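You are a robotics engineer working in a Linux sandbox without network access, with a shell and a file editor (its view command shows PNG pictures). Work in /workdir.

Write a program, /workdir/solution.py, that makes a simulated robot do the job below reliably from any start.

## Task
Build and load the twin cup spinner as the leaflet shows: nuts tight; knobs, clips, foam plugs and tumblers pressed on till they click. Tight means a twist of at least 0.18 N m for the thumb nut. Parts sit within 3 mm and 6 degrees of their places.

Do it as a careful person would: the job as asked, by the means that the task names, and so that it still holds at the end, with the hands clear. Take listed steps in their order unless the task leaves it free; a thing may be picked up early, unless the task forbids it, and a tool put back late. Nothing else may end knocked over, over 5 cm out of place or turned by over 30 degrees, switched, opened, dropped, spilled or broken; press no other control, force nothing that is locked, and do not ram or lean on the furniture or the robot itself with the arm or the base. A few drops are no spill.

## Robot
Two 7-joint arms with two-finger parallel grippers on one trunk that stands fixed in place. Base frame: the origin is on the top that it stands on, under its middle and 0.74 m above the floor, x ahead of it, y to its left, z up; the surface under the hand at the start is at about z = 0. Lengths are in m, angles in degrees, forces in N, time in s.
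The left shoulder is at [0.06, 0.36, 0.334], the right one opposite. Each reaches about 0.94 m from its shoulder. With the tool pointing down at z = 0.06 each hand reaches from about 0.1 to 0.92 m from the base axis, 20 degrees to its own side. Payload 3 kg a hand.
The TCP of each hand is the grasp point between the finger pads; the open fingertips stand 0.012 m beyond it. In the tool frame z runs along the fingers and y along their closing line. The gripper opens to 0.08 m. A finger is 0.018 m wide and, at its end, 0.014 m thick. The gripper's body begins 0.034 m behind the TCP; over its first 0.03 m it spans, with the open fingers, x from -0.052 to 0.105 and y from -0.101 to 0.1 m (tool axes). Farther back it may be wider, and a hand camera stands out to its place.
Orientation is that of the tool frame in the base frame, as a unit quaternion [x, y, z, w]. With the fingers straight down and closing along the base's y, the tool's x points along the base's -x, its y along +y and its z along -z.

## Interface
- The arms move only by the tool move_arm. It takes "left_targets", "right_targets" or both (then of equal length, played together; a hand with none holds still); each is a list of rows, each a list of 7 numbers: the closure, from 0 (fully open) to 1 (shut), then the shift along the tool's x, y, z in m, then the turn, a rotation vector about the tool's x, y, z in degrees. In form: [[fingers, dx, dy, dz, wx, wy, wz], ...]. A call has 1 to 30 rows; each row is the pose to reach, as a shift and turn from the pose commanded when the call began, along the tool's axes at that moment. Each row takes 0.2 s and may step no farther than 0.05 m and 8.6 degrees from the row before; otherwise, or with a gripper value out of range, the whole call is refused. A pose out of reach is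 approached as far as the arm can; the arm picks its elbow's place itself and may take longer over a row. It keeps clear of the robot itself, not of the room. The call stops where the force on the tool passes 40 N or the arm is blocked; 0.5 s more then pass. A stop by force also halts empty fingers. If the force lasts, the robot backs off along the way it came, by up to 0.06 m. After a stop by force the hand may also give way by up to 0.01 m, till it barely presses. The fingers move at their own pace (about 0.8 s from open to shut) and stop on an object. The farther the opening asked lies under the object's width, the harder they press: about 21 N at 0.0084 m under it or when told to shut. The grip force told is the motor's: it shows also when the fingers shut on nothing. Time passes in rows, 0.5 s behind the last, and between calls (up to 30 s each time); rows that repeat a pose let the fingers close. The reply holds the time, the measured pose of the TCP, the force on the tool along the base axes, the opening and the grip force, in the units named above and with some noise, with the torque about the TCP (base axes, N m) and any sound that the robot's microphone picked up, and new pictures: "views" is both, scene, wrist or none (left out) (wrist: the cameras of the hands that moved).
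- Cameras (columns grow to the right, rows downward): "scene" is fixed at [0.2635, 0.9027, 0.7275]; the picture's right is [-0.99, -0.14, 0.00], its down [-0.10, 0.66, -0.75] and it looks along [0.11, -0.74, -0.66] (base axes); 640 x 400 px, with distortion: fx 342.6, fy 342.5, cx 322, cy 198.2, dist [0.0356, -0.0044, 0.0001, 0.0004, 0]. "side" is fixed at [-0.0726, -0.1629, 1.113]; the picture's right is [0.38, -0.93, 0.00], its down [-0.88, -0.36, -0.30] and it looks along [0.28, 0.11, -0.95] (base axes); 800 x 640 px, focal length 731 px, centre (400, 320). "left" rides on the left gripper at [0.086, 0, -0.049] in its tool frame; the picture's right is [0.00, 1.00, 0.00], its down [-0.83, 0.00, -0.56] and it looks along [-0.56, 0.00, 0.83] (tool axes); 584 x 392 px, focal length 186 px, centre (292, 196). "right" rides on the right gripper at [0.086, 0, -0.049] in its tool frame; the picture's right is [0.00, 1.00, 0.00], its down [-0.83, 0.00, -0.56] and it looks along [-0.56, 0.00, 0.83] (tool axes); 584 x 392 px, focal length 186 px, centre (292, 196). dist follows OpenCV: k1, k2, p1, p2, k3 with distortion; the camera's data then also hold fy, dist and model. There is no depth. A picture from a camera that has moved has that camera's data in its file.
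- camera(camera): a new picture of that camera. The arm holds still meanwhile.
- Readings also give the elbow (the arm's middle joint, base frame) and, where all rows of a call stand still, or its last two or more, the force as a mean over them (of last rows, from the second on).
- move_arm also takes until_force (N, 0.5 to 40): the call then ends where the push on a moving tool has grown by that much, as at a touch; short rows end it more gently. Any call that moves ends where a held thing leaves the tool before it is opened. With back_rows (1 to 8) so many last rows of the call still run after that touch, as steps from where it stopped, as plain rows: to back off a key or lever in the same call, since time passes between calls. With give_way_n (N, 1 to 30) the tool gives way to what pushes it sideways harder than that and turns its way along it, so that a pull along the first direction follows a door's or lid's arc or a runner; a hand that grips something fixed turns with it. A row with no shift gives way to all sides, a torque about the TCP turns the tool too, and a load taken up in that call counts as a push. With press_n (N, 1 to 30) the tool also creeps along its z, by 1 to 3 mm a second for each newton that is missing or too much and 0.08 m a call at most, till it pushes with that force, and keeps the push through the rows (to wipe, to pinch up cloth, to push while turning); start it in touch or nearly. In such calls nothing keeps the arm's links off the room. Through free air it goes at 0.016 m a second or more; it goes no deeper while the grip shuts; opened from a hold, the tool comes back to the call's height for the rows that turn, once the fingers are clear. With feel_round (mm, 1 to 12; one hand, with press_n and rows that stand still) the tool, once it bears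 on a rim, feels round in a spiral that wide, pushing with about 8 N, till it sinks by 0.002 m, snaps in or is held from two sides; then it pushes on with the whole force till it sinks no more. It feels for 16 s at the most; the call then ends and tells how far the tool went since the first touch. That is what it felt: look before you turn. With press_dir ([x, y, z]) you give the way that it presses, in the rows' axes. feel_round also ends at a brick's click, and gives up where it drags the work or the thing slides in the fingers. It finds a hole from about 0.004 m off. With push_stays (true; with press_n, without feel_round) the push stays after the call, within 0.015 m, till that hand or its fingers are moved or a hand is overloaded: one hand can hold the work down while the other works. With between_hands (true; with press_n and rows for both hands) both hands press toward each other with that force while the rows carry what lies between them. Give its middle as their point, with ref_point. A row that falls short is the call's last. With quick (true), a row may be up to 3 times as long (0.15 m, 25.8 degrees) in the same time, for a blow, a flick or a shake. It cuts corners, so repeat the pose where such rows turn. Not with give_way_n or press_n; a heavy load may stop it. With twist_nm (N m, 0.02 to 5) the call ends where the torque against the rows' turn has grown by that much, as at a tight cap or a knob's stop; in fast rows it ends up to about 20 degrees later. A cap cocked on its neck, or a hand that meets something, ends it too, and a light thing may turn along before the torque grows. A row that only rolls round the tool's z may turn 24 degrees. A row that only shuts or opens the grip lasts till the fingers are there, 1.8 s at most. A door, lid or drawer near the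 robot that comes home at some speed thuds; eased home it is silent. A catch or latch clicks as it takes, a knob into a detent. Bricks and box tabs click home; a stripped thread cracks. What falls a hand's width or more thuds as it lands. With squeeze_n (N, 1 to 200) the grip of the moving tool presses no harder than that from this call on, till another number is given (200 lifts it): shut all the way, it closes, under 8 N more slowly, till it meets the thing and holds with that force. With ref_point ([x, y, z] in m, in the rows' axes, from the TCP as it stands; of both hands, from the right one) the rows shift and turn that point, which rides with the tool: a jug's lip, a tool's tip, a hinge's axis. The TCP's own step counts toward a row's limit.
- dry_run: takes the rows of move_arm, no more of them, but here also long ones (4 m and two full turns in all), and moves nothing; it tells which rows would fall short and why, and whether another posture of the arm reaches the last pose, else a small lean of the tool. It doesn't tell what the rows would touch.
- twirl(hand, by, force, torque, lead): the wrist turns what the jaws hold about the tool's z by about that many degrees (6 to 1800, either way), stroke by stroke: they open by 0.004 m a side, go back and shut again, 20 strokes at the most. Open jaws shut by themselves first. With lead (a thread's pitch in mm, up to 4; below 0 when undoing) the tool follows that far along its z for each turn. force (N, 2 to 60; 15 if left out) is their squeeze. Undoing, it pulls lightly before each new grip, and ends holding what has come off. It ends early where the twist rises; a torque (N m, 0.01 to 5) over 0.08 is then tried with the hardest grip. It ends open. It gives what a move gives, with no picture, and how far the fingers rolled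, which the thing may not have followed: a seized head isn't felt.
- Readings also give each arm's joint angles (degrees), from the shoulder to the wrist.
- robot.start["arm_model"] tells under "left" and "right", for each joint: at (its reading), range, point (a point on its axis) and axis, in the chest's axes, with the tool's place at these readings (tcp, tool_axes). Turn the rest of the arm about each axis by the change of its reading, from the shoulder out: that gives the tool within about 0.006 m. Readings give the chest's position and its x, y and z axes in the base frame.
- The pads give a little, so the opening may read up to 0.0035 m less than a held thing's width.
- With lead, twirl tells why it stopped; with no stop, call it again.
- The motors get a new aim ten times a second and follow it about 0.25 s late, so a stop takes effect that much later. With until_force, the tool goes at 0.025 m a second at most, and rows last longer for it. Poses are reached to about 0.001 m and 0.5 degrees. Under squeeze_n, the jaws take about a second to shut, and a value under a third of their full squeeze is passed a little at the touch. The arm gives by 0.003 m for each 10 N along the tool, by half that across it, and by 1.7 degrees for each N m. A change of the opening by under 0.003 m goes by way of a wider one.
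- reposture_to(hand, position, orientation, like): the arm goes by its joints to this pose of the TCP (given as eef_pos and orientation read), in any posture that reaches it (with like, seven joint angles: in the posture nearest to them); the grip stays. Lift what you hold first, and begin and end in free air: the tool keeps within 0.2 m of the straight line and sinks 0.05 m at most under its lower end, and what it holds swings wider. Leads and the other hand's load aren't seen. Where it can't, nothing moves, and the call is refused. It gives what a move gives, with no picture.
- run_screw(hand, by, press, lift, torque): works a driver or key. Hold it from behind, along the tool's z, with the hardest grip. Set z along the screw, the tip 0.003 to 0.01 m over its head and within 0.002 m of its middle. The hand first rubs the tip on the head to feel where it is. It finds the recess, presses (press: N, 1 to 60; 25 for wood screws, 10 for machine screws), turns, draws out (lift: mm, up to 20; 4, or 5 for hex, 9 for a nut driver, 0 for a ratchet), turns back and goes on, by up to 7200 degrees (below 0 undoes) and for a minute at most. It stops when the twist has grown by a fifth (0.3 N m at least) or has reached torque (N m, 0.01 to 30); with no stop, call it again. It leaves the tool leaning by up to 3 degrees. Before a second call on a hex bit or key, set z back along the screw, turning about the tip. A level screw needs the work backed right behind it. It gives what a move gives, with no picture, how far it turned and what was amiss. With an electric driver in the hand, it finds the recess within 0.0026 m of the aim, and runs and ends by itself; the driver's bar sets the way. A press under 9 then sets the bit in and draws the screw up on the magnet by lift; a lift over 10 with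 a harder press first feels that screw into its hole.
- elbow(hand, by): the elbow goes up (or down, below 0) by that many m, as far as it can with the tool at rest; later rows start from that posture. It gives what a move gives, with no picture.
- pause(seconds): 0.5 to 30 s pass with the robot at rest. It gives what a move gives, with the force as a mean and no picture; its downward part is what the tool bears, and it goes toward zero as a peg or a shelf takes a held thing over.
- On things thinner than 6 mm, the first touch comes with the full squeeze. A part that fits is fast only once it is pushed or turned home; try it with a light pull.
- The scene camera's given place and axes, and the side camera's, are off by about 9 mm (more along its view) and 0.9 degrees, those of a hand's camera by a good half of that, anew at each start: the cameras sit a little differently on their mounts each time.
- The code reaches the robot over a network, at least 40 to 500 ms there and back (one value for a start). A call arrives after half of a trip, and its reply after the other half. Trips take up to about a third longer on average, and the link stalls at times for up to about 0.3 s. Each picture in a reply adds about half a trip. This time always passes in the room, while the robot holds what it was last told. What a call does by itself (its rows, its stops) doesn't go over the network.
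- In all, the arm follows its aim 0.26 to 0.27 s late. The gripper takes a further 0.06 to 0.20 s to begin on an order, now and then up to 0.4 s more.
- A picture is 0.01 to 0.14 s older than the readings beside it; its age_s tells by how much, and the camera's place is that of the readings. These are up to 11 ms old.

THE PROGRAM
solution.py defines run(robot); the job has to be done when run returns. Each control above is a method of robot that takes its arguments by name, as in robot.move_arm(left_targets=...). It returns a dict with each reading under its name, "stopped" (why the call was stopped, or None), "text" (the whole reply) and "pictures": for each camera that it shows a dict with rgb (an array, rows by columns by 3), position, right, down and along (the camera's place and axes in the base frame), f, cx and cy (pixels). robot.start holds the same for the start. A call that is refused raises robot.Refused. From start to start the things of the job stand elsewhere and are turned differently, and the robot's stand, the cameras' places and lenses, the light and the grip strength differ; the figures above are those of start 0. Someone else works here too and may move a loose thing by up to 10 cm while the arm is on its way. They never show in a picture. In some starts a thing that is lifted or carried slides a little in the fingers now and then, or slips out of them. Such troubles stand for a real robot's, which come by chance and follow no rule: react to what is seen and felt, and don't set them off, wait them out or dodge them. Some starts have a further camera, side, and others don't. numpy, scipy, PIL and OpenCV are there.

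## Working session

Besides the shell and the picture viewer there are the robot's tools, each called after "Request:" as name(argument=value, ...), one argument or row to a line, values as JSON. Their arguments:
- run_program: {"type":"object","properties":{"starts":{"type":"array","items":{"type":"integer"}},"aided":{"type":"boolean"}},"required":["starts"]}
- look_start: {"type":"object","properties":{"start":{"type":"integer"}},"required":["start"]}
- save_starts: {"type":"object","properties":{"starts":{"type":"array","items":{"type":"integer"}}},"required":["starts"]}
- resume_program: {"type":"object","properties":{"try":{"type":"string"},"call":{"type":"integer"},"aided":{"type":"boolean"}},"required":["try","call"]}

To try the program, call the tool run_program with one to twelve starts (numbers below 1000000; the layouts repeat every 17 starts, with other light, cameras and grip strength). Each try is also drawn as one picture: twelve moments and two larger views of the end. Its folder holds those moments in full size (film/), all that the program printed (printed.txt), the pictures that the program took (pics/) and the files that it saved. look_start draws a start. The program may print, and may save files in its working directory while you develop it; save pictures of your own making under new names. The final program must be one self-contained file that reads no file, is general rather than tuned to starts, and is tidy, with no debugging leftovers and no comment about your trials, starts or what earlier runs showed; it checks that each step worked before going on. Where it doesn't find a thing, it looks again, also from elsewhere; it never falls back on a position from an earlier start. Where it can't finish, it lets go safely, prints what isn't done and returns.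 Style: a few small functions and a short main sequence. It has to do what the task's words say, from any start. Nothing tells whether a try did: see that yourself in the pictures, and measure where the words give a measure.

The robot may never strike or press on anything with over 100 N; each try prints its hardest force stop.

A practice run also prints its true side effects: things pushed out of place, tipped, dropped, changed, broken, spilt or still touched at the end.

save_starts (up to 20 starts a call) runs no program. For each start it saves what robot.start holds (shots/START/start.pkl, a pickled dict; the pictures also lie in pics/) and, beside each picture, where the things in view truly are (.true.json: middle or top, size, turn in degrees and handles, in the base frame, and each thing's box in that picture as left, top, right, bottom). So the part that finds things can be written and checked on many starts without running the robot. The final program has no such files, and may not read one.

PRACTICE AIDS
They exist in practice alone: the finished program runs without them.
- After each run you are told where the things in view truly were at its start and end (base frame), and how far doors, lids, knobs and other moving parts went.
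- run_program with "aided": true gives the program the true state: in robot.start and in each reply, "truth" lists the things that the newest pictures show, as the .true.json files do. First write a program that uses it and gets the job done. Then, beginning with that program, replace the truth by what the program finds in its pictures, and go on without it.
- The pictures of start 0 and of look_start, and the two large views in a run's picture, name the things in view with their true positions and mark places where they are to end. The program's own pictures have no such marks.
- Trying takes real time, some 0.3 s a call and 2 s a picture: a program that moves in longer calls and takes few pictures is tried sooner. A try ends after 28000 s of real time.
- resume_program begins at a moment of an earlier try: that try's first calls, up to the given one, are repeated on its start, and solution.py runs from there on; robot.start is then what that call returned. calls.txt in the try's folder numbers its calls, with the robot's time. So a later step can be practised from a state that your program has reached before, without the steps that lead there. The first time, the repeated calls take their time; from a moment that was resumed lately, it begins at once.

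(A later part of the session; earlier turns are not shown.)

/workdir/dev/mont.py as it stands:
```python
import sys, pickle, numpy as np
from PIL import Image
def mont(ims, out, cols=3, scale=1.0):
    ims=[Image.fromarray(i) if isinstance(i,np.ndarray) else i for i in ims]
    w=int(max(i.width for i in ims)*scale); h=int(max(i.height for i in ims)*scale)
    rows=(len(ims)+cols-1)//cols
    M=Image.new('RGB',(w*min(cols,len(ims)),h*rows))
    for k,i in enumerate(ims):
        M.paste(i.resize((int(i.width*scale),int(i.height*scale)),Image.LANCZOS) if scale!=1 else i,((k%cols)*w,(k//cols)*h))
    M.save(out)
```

View /workdir/v/b.png

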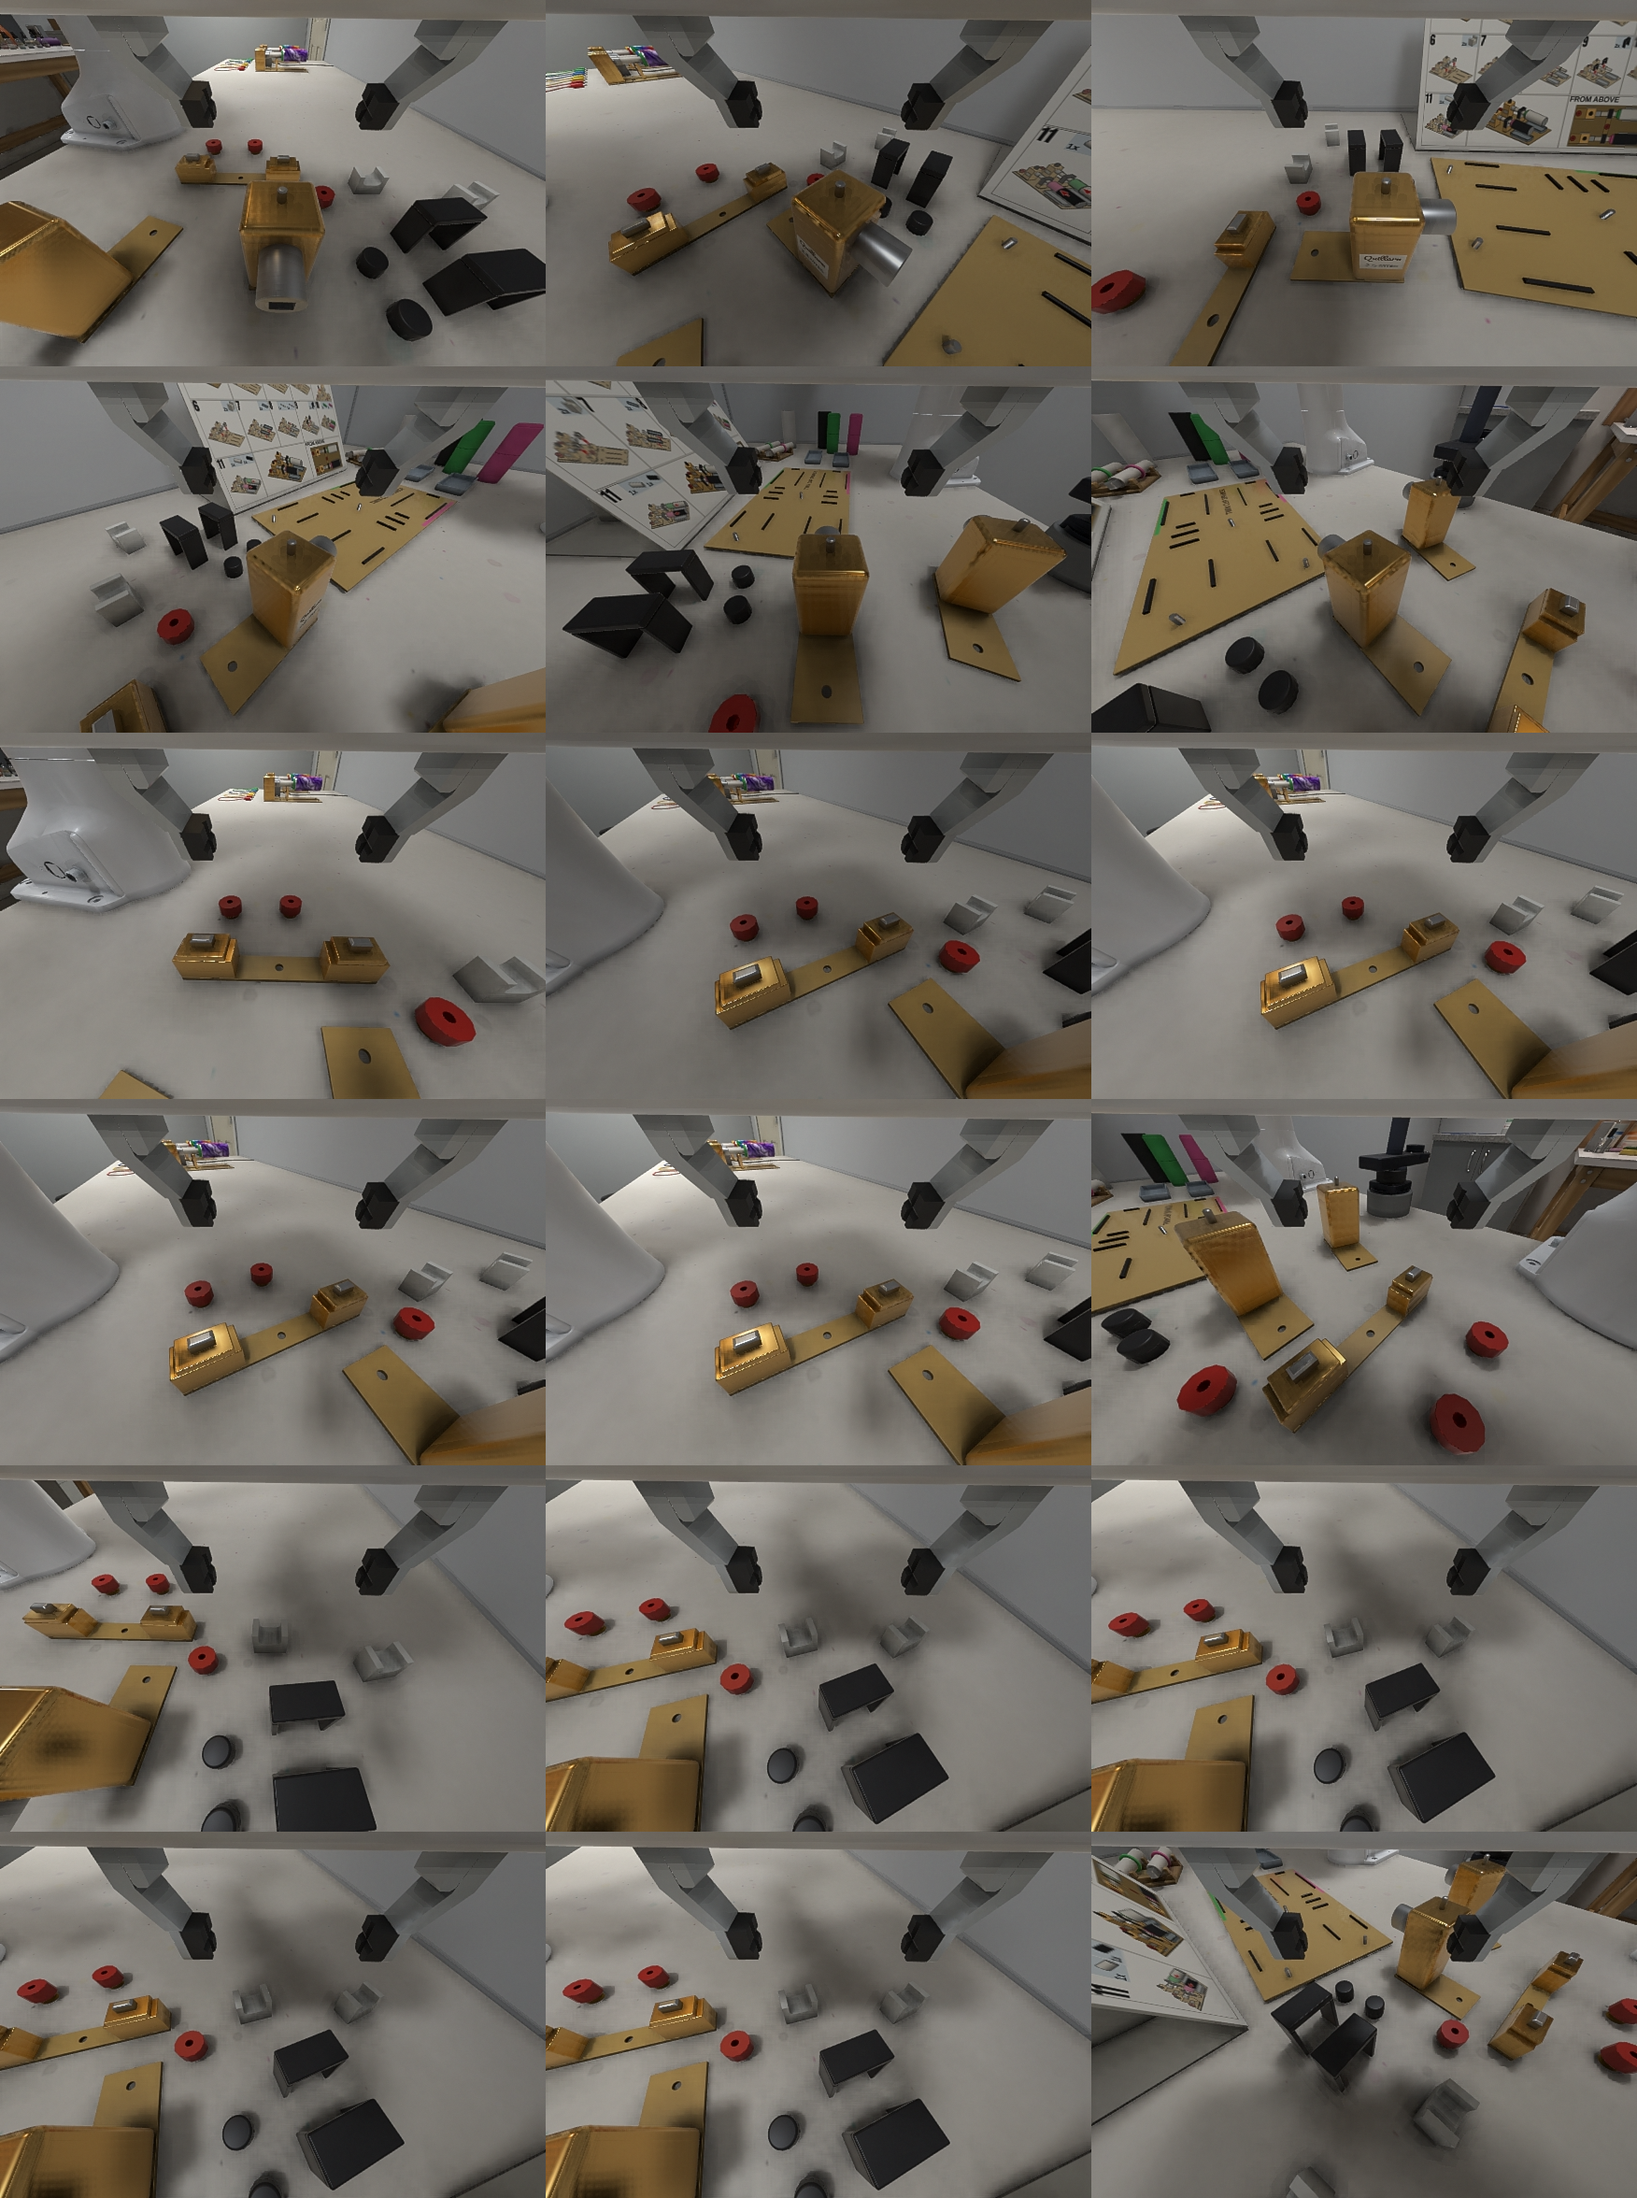

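```bash
cd /workdir && python3 - <<'E'
import pickle, numpy as np
from scipy.spatial.transform import Rotation as Rot
for f in ('004_start3','003_start0'):
  S=pickle.load(open(f'/workdir/runs/{f}/shots.pkl','rb'))
  S=[s for s in S if s['hand']=='left']
  A=[];b=[]
  for s in S:
    p,R=s['pose']; A.append(np.hstack([R,np.eye(3)])); b.append(s['position']-p)
  A=np.vstack(A);b=np.hstack(b)
  x=np.linalg.lstsq(A,b,rcond=1e-3)[0]; print(x.round(5)); print(((b-A@x).reshape(-1,3)*1000).round(2).T)
E
cat runs/004_start3/printed.txt; python3 - <<'E'
import sys; sys.path.insert(0,'/workdir/dev')
from mont import *
import cv2
S=pickle.load(open('/workdir/runs/004_start3/shots.pkl','rb'))
def ortho(s,c,yaw,z,ext,res):
    u,v=np.meshgrid(np.arange(-ext[0],ext[0],res),np.arange(-ext[1],ext[1],res))
    a=np.radians(yaw); P=np.stack([c[0]+u*np.cos(a)+v*np.sin(a),c[1]+u*np.sin(a)-v*np.cos(a),np.full_like(u,z)],-1)-s['position']
    d=P@s['along']; return cv2.remap(s['rgb'],(P@s['right']/d*s['f']+s['cx']-.5).astype('f4'),(P@s['down']/d*s['f']+s['cy']-.5).astype('f4'),cv2.INTER_CUBIC)
mont([ortho(S[i],[0.371,-0.203],-98,0.004,(0.2,0.11),0.0004) for i in (0,2,4,7)],'/workdir/v/a.png',2)
E
```

```text
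[ 8.596e-02 -2.000e-05 -4.901e-02  5.800e-04 -2.000e-05 -1.700e-04]
[[ 0.06  0.12  0.06  0.09  0.08  0.12 -0.24 -0.01 -0.04 -0.14 -0.04 -0.17
   0.06  0.12  0.11  0.05 -0.18 -0.3  -0.08  0.17 -0.46  0.22  0.06  0.16
   0.16 -0.26 -0.09 -0.03  0.06  0.06  0.06  0.23]
 [-0.24  0.37  0.05 -0.16 -0.07  0.07  0.45  0.12 -0.3   0.15 -0.17 -0.03
  -0.18 -0.27  0.18 -0.1  -0.33  0.07  0.21 -0.07 -0.13 -0.33 -0.05  0.05
   0.05 -0.13 -0.05  0.08  0.4   0.2   0.3  -0.15]
 [ 0.05  0.05  0.1  -0.09  0.27 -0.07 -0.03  0.01  0.07  0.17  0.07 -0.02
   0.11 -0.18 -0.13 -0.16 -0.31  0.02  0.33  0.07 -0.15  0.16 -0.15 -0.15
  -0.15  0.16  0.05  0.02 -0.08 -0.08 -0.08  0.08]]
[ 8.612e-02  1.050e-03 -4.906e-02  8.000e-05 -1.680e-03 -1.900e-04]
[[ 0.26  0.09 -0.27 -0.13 -0.05  0.1  -0.27  0.23  0.03  0.19 -0.14 -0.04
  -0.03 -0.13  0.21 -0.09  0.12 -0.08]
 [ 0.01 -0.02 -0.19 -0.36 -0.19  0.43 -0.22  0.03  0.22  0.39 -0.09 -0.06
   0.31  0.05  0.04 -0.1  -0.45  0.22]
 [-0.28  0.02 -0.09  0.1   0.2  -0.09  0.2   0.11 -0.17  0.12 -0.68  0.27
  -0.03  0.08 -0.15  0.5  -0.1  -0.01]]
```

View /workdir/v/a.png

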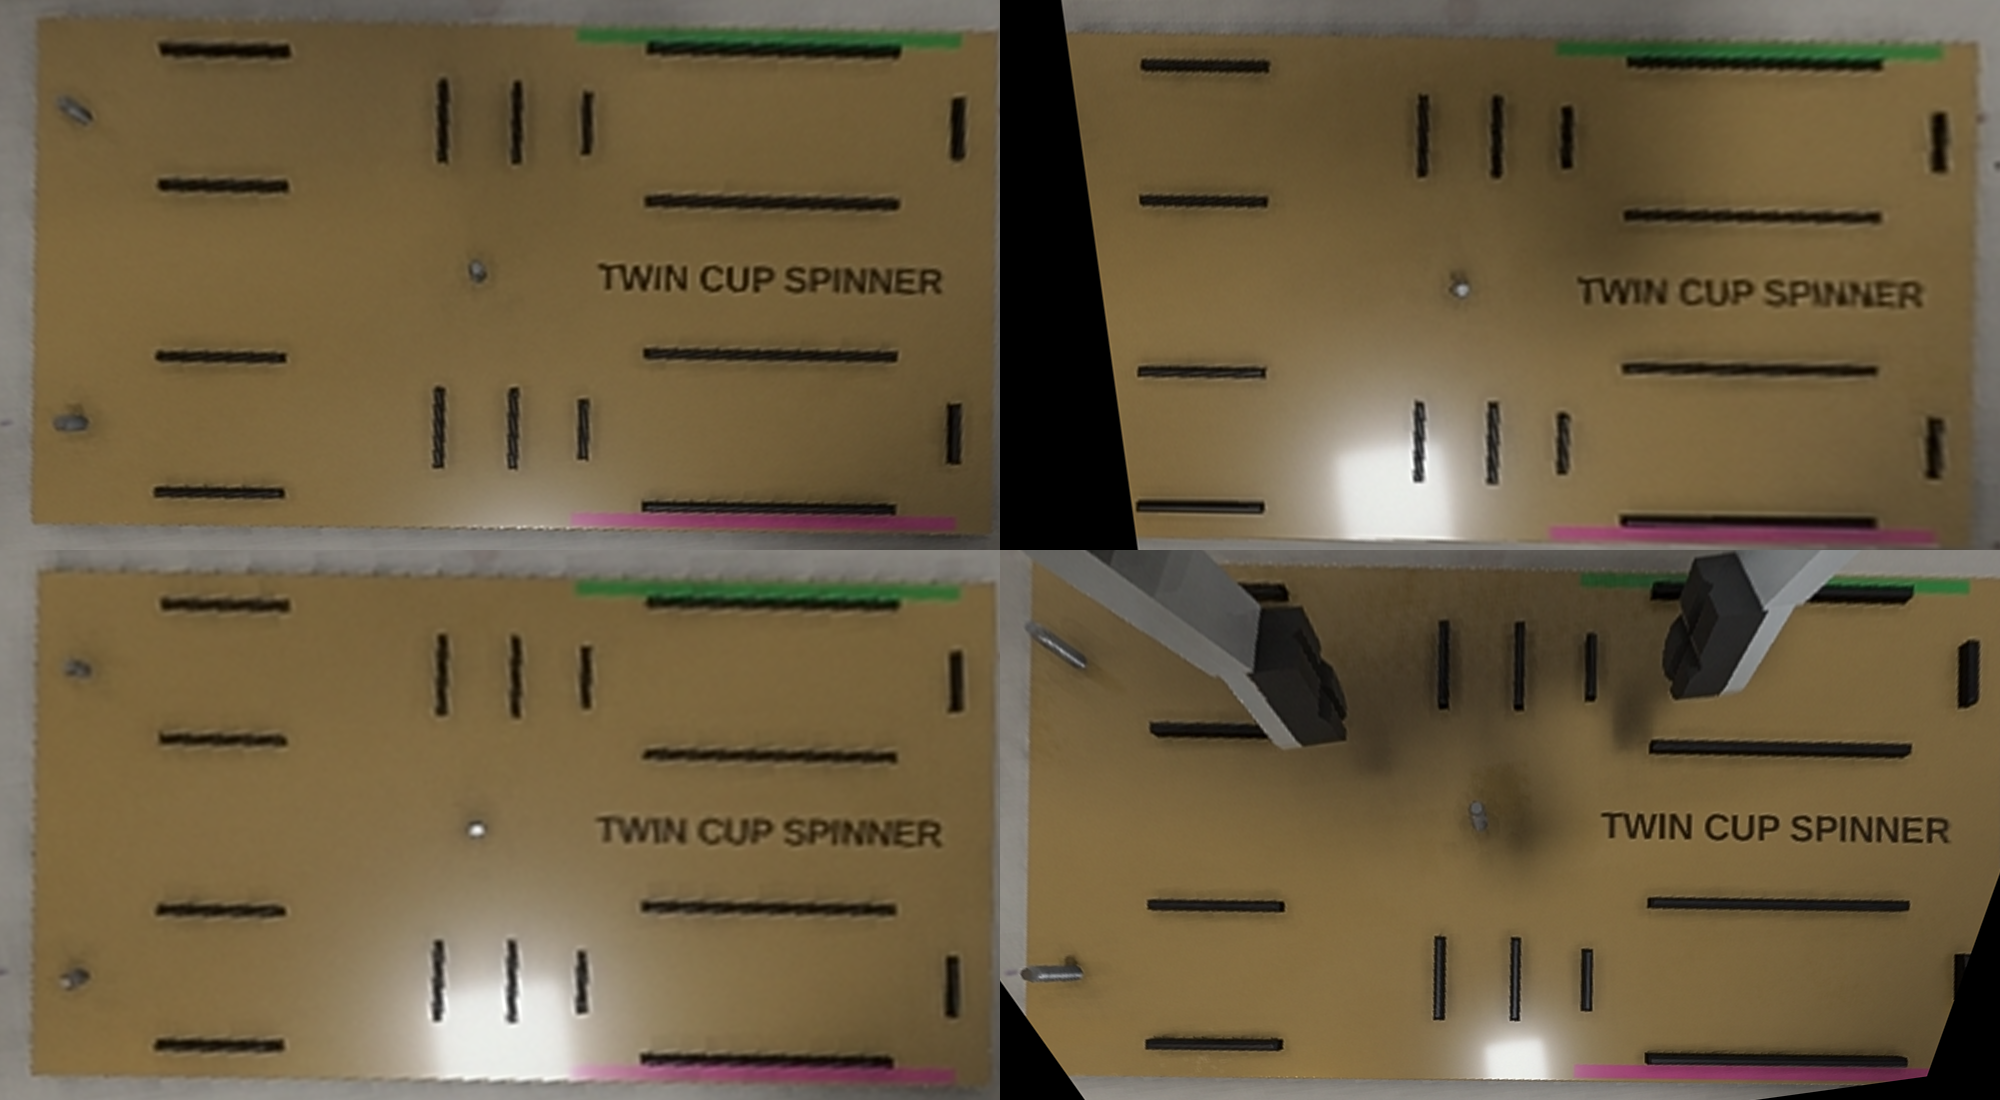

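```bash
cd /workdir && cat > dev/dfit.py <<'E'
"""development fitter: free shape parameters, poses and camera mount (units: m; shape params in mm)"""
import numpy as np, cv2, pickle, itertools
from scipy.spatial.transform import Rotation as Rot
from scipy.optimize import least_squares
from scipy.ndimage import map_coordinates, gaussian_filter1d
def box(x0,x1,y0,y1,z0,z1,n=None,solid=True): return dict(k='box',lo=np.array([x0,y0,z0])/1e3,hi=np.array([x1,y1,z1])/1e3,solid=solid)
def cyl(c,r,a,b,axis=2,solid=True): return dict(k='cyl',c=np.array(c)/1e3,r=r/1e3,a=a/1e3,b=b/1e3,axis=axis,solid=solid)
def ring(c,r,a,axis=2): return cyl(c,r,a,a,axis,False)
def line(p,q): return dict(k='line',p=np.array(p)/1e3,q=np.array(q)/1e3,solid=False)
def cframe(s):
    ax=s['axis']; o=[i for i in range(3) if i!=ax]; E=np.eye(3)
    return E[o[0]],E[o[1]],E[ax],s['c'][0]*E[o[0]]+s['c'][1]*E[o[1]]
def segs(s):
    if s['k']=='line': return [(s['p'],s['q'])]
    out=[]
    for ax in range(3):
        if s['hi'][ax]==s['lo'][ax]: continue
        o=[i for i in range(3) if i!=ax]
        for i,j in itertools.product(*[('lo','hi') if s['hi'][k]!=s['lo'][k] else ('lo',) for k in o]):
            p=s['lo'].copy(); p[o[0]]=s[i][o[0]]; p[o[1]]=s[j][o[1]]; q=p.copy(); q[ax]=s['hi'][ax]; out.append((p,q))
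    return out
def edges(solids,eye,counts=None,step=0.002):
    P=[];T=[];C=[]; it=iter(counts) if counts else None
    def N(L):
        n=next(it) if it else int(np.clip(L/step,1,40)); C.append(n); return n
    for s in solids:
        if s['k']=='cyl':
            u,v,w,c=cframe(s)
            for h in ([s['a'],s['b']] if s['a']!=s['b'] else [s['a']]):
                n=N(max(2*np.pi*s['r'],16*step)); t=np.arange(n)[:,None]*2*np.pi/n
                P.append(c+h*w+s['r']*(np.cos(t)*u+np.sin(t)*v)); T.append(-np.sin(t)*u+np.cos(t)*v)
            L=[]
            if s['a']!=s['b']:
                e=eye-c; d=np.hypot(e@u,e@v); a0=np.arctan2(e@v,e@u); da=np.arccos(min(1,s['r']/d))
                for a in (a0-da,a0+da):
                    p=c+s['r']*(np.cos(a)*u+np.sin(a)*v); L.append((p+s['a']*w,p+s['b']*w))
        else: L=segs(s)
        for p,q in L:
            l=np.linalg.norm(q-p); n=N(l); t=(np.arange(n)[:,None]+1)/(n+1)
            P.append(p+t*(q-p)); T.append(np.tile((q-p)/l,(n,1)))
    return np.vstack(P),np.vstack(T),C
def planes(s):
    if s['k']=='box': return np.vstack([np.eye(3),-np.eye(3)]),np.r_[s['hi'],-s['lo']]
    u,v,w,c=cframe(s); t=np.arange(32)[:,None]*np.pi/16; n=np.cos(t)*u+np.sin(t)*v
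    return np.vstack([n,w,-w]),np.r_[n@c+s['r']*.995,s['b'],-s['a']]
def hidden(P,eye,solids,eps=1e-4):
    H=np.zeros(len(P),bool)
    for s in solids:
        if not s['solid']: continue
        n,d=planes(s); a=d-eps-P@n.T; b=(eye-P)@n.T; b=np.where(abs(b)<1e-12,1e-12,b); t=a/b
        H|=np.maximum(np.where(b<0,t,0).max(1),0)<np.minimum(np.where(b>0,t,1).min(1),1)
    return H
def pose(x,y,z,rx,ry,rz):
    M=np.eye(4); M[:3,:3]=Rot.from_euler('xyz',[rx,ry,rz],degrees=True).as_matrix(); M[:3,3]=np.array([x,y,z])/1e3; return M
CN=np.eye(4); CN[:3,:3]=Rot.from_rotvec([-26.76,-26.76,87.09],degrees=True).as_matrix(); CN[:3,3]=[.086,0,-.049]
def campose(s,m):
    C=np.eye(4); C[:3,:3]=Rot.from_matrix(np.array([s['right'],s['down'],s['along']]).T).as_matrix(); C[:3,3]=s['position']; return C@pose(*m[:6])
def proj(P,C,s,m):
    Q=(P-C[:3,3])@C[:3,:3]; xy=Q[:,:2]/Q[:,2:]
    if len(m)>6: xy=xy*(1+m[6]/100+m[7]/100*(xy**2).sum(1,keepdims=True))
    return xy*s['f']+[s['cx']-.5,s['cy']-.5],Q[:,2]
def fingers(gap=80):
    g=gap/2
    return [box(-11,11,g-2,g+18,-12,14),box(-11,11,-g-18,-g+2,-12,14),box(-13,13,g-2,g+32,-36,-8),box(-13,13,-g-32,-g+2,-36,-8),box(-25,25,-105,105,-100,-32)]
def logim(s):
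    if 'log' not in s: s['log']=np.sqrt(s['rgb'].astype('f4')+4)
    return s['log']
def search(s,uv,n,L):
    t=np.arange(-L-2,L+2.01,.5); g=uv[:,None]+t[None,:,None]*n[:,None]; tt=n[:,::-1]*[1,-1]
    pr=sum(cv2.remap(logim(s),(g[...,0]+k*tt[:,None,0]).astype('f4'),(g[...,1]+k*tt[:,None,1]).astype('f4'),cv2.INTER_CUBIC,borderMode=cv2.BORDER_REPLICATE) for k in (-1,0,1))/3
    G=np.linalg.norm(gaussian_filter1d(pr,1.2,axis=1,order=1),axis=2)*2
    pk=np.zeros_like(G,bool); pk[:,1:-1]=(G[:,1:-1]>=G[:,:-2])&(G[:,1:-1]>G[:,2:]); pk&=abs(t)<=L
    sc=np.where(pk,np.minimum(G,2.)*np.exp(-.5*(t/(L*.6))**2),0); i=np.clip(sc.argmax(1),1,len(t)-2); r=np.arange(len(G))
    a,b,c=G[r,i-1],G[r,i],G[r,i+1]; off=t[i]+.5*.5*(a-c)/np.minimum(a-2*b+c,-1e-6)
    return np.where(sc.max(1)>0,off,0),np.where(sc.max(1)>0,b,0)
def run(par,free,items,Ls=(8,5,3,2,2),step=.002,verbose=True):
    """items: (shot, mountkey, solids_fn(par), pose_fn(par, shot)); par[mountkey+i] = mount"""
    M=lambda p,k:[p.get(k+str(i),0) for i in range(8)]
    for L in Ls:
        obs=[]
        for s,mk,sf,pf in items:
            C=campose(s,M(par,mk)); O=pf(par,s); eye=(np.linalg.inv(O)@C)[:3,3]; so=sf(par)
            P,T,cn=edges(so,eye,step=step); W=P@O[:3,:3].T+O[:3,3]
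            uv,z=proj(W,C,s,M(par,mk)); uv2,_=proj(W+1e-4*T@O[:3,:3].T,C,s,M(par,mk)); t=uv2-uv; tl=np.linalg.norm(t,axis=1); t/=tl[:,None]+1e-12; n=t[:,::-1]*[1,-1]
            Tl=campose(s,[0]*6)@np.linalg.inv(CN); Ti=np.linalg.inv(Tl)
            ok=(z>.01)&(uv[:,0]>4)&(uv[:,1]>4)&(uv[:,0]<579)&(uv[:,1]<387)&~hidden(P,eye,so)&~hidden(W@Ti[:3,:3].T+Ti[:3,3],(Ti@C)[:3,3],fingers(s.get('gap',80)))
            if 'occ' in s:
                for so2,O2 in s['occ'](par):
                    Oi=np.linalg.inv(O2); ok&=~hidden(W@Oi[:3,:3].T+Oi[:3,3],(Oi@C)[:3,3],so2)
            s.setdefault('draw',{})[sf]=uv[ok]
            if ok.sum()<3: continue
            off,g=search(s,uv[ok],n[ok],L); w=np.clip(g/.6,0,1)*(g>.12)
            obs.append((s,mk,sf,pf,cn,ok,uv[ok]+off[:,None]*n[ok],n[ok],w))
        def res(x):
            p=dict(par,**dict(zip(free,x))); out=[]; cache={}
            for s,mk,sf,pf,cn,ok,tg,n,w in obs:
                C=campose(s,M(p,mk)); O=pf(p,s); eye=(np.linalg.inv(O)@C)[:3,3]
                P=edges(sf(p),eye,cn)[0][ok]; uv,_=proj(P@O[:3,:3].T+O[:3,3],C,s,M(p,mk)); out.append(((uv-tg)*n).sum(1)*w)
            return np.concatenate(out)
        if not free: return par
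        x=np.array([par.get(k,0.) for k in free],float); r=res(x)
        J=np.array([(res(x+.01*e)-r)/.01 for e in np.eye(len(x))]).T; dx=np.zeros(len(x))
        for _ in range(15):
            w=1/(1+((r+J@dx)/(L/5))**2); A=J.T@(J*w[:,None])+.05*np.eye(len(x)); dx=-np.linalg.solve(A,J.T@(w*r))
        par=dict(par,**dict(zip(free,x+dx))); e=r+J@dx
    if verbose: print('n',len(e),'med',np.median(abs(e[e!=0])).round(3),' '.join(f'{k}={par[k]:.2f}' for k in free))
    run(par,[],items,(2,),step/3)
    return par
def show(s,sf=None,k=4,pad=15,dots=True,size=None):
    uv=s['draw'][sf] if sf else np.vstack(list(s['draw'].values()))
    lo=np.maximum(uv.min(0)-pad,0).astype(int); hi=np.minimum(uv.max(0)+pad,[584,392]).astype(int)
    if size: k=size/max(hi-lo)
    im=cv2.resize(s['rgb'][lo[1]:hi[1],lo[0]:hi[0]],None,fx=k,fy=k,interpolation=cv2.INTER_CUBIC)
    im=(255*(im/255.)**.7).astype('u1')
    if dots:
        for p in ((uv-lo+.5)*k-.5).round().astype(int): cv2.circle(im,tuple(int(a) for a in p),0,(0,255,255),-1)
    return im[::-1,::-1]
E
cat > dev/m_plate.py <<'E'
from dfit import *
def plate(p):
    t=p['t']; S=[box(-190,190,-100,100,0,t)]; w=p['w']/2; h=t+p['h']
    for s in (1,-1):
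        y=s*p['lane']
        for d in (1,-1):
            S+=[box(p['m0'],p['m1'],y+d*p['mg']-w,y+d*p['mg']+w,t,h),
                box(p['bx']+d*p['bg']-w,p['bx']+d*p['bg']+w,y-p['bl'],y+p['bl'],t,h),
                box(p['tx']+d*p['tg']-w,p['tx']+d*p['tg']+w,y-p['tl'],y+p['tl'],t,h),
                box(p['tx']-p['tL'],p['tx']+p['tL'],y+d*p['tG']-w,y+d*p['tG']+w,t,h)]
        S.append(cyl((p['sx'],y),p['sr'],t,p['sh']))
    return S+[cyl((p['sx2'],0),p['sr'],t,p['sh'])]
P0=dict(t=4,w=3,h=3,lane=60,m0=-141,m1=-90,mg=26.5,bx=-15,bg=14.5,bl=16,tx=101,tg=73,tl=12,tL=50,tG=30,sx=-172,sx2=-15,sr=3,sh=20)
E
cd dev && python3 - <<'E'
from m_plate import *
from mont import mont
S=pickle.load(open('/workdir/runs/004_start3/shots.pkl','rb'))[:14]
par=dict(P0,x=371,y=-203,z=0,a=-98)
pf=lambda p,s:pose(p['x'],p['y'],p['z'],0,0,p['a'])
items=[(s,'L',plate,pf) for s in S]
L=['L%d'%i for i in range(6)]
par=run(par,L+['x','y','a'],items[:5],(12,12,8,5),step=.005)
par=run(par,L+['x','y','a'],items,(12,12,8,5,3),step=.005)
par=run(par,L+['x','y','z','a']+list(P0),items,(3,2,2,1.5),step=.003)
pickle.dump(par,open('par3.pkl','wb'))
mont([show(S[i],k=1.8) for i in (5,7,9,12)],'/workdir/v/a.png',2)
par=run(par,L+['L6','L7','x','y','z','a']+list(P0),items,(2,1.5),step=.003)
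E
```

```text
n 4027 med 0.302 L0=7.56 L1=1.39 L2=3.25 L3=-0.08 L4=-0.22 L5=-0.31 x=371.80 y=-202.53 a=-98.52
n 9297 med 0.355 L0=7.08 L1=1.28 L2=3.74 L3=-0.01 L4=-0.09 L5=-0.62 x=371.51 y=-202.82 a=-98.18
n 12861 med 0.246 L0=7.25 L1=2.23 L2=2.03 L3=-0.02 L4=-0.08 L5=-0.65 x=371.80 y=-202.78 z=0.68 a=-98.14 t=5.64 w=3.65 h=2.68 lane=60.07 m0=-139.90 m1=-90.41 mg=26.51 bx=-15.06 bg=14.54 bl=15.80 tx=100.04 tg=73.05 tl=11.81 tL=49.39 tG=30.00 sx=-170.40 sx2=-15.55 sr=2.31 sh=19.04
n 12913 med 0.229 L0=7.27 L1=2.10 L2=2.74 L3=-0.05 L4=-0.08 L5=-0.65 L6=-0.44 L7=-0.07 x=371.77 y=-202.83 z=0.57 a=-98.15 t=5.80 w=3.67 h=2.61 lane=60.10 m0=-140.00 m1=-90.48 mg=26.51 bx=-15.13 bg=14.55 bl=15.81 tx=100.08 tg=73.11 tl=11.83 tL=49.46 tG=30.03 sx=-170.22 sx2=-15.20 sr=1.96 sh=18.77
```

View /workdir/v/a.png

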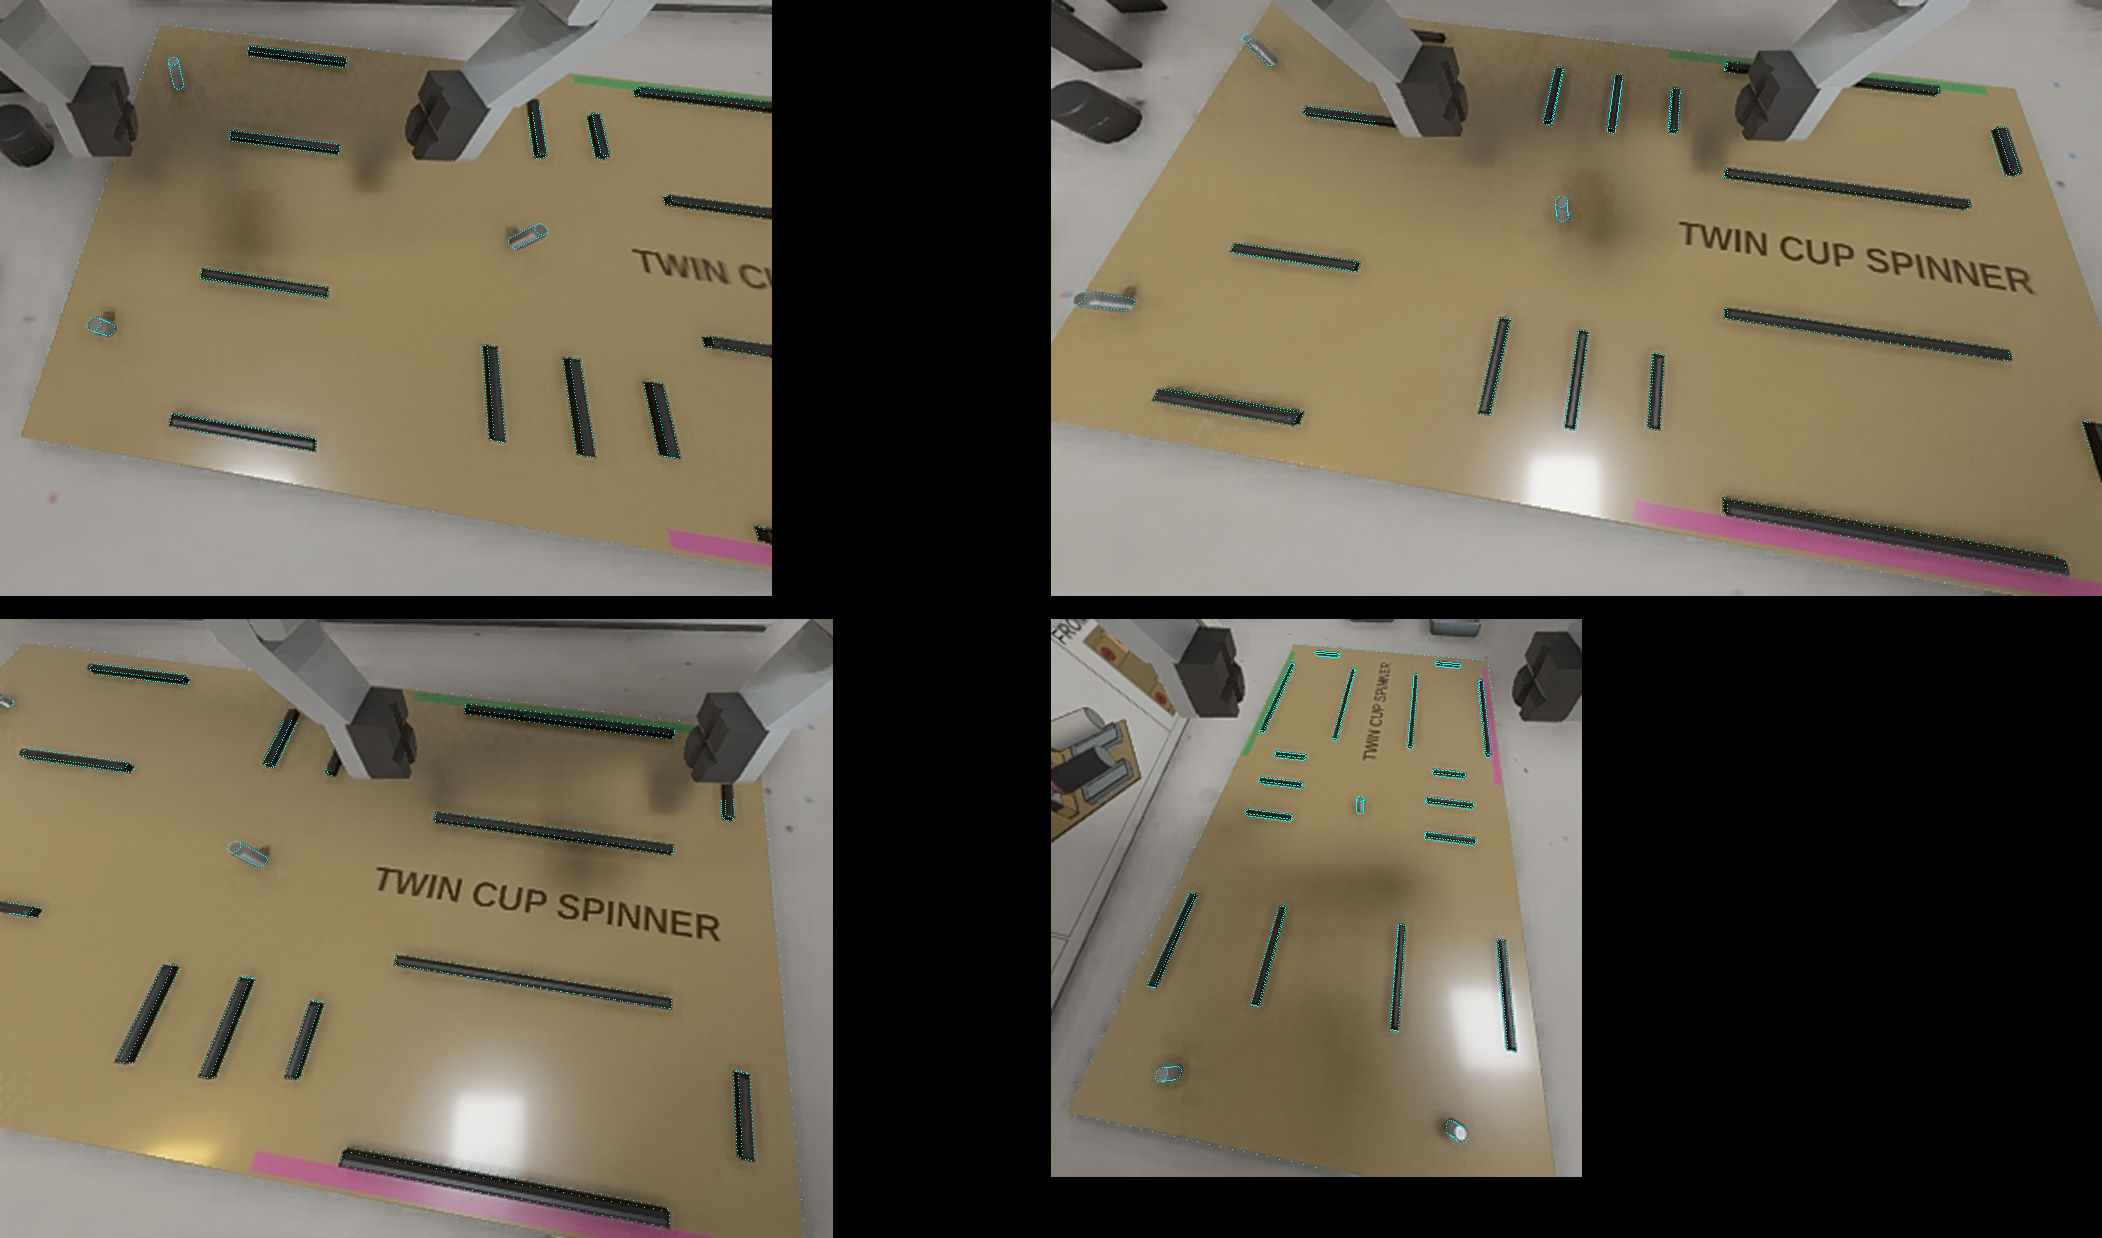

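```bash
cd /workdir/dev && cat >> dfit.py <<'E'
def crop(s,m,c,r,size=380):
    C=campose(s,m); uv,z=proj(np.array([c],float)/1e3,C,s,m); h=r/1e3*s['f']/z[0]
    k=size/(2*h); A=np.array([[k,0,size/2-k*uv[0,0]],[0,k,size/2-k*uv[0,1]]])
    im=cv2.warpAffine(s['rgb'],A,(size,size),flags=cv2.INTER_CUBIC); return (255*(im/255.)**.65).astype('u1')[::-1,::-1]
E
python3 - <<'E'
from dfit import *
from mont import mont
S=pickle.load(open('/workdir/runs/004_start3/shots.pkl','rb'))
par=pickle.load(open('par3.pkl','rb')); m=[par['L%d'%i] for i in range(6)]
ims=[crop(S[i],m,(329,82,48),75) for i in (14,15,16,17,18)]
ims+=[crop(S[i],m,(217,192,21),35) for i in (20,21,16)]+[crop(S[i],m,(337,190,21),35) for i in (20,25)]
ims+=[crop(S[i],m,(450,175,15),30) for i in (17,20,26,27,31)]
ims+=[crop(S[i],m,(475,94,27),45) for i in (14,17,18,26,31)]
mont(ims,'/workdir/v/a.png',5)
E
```

```text
(no output)
```

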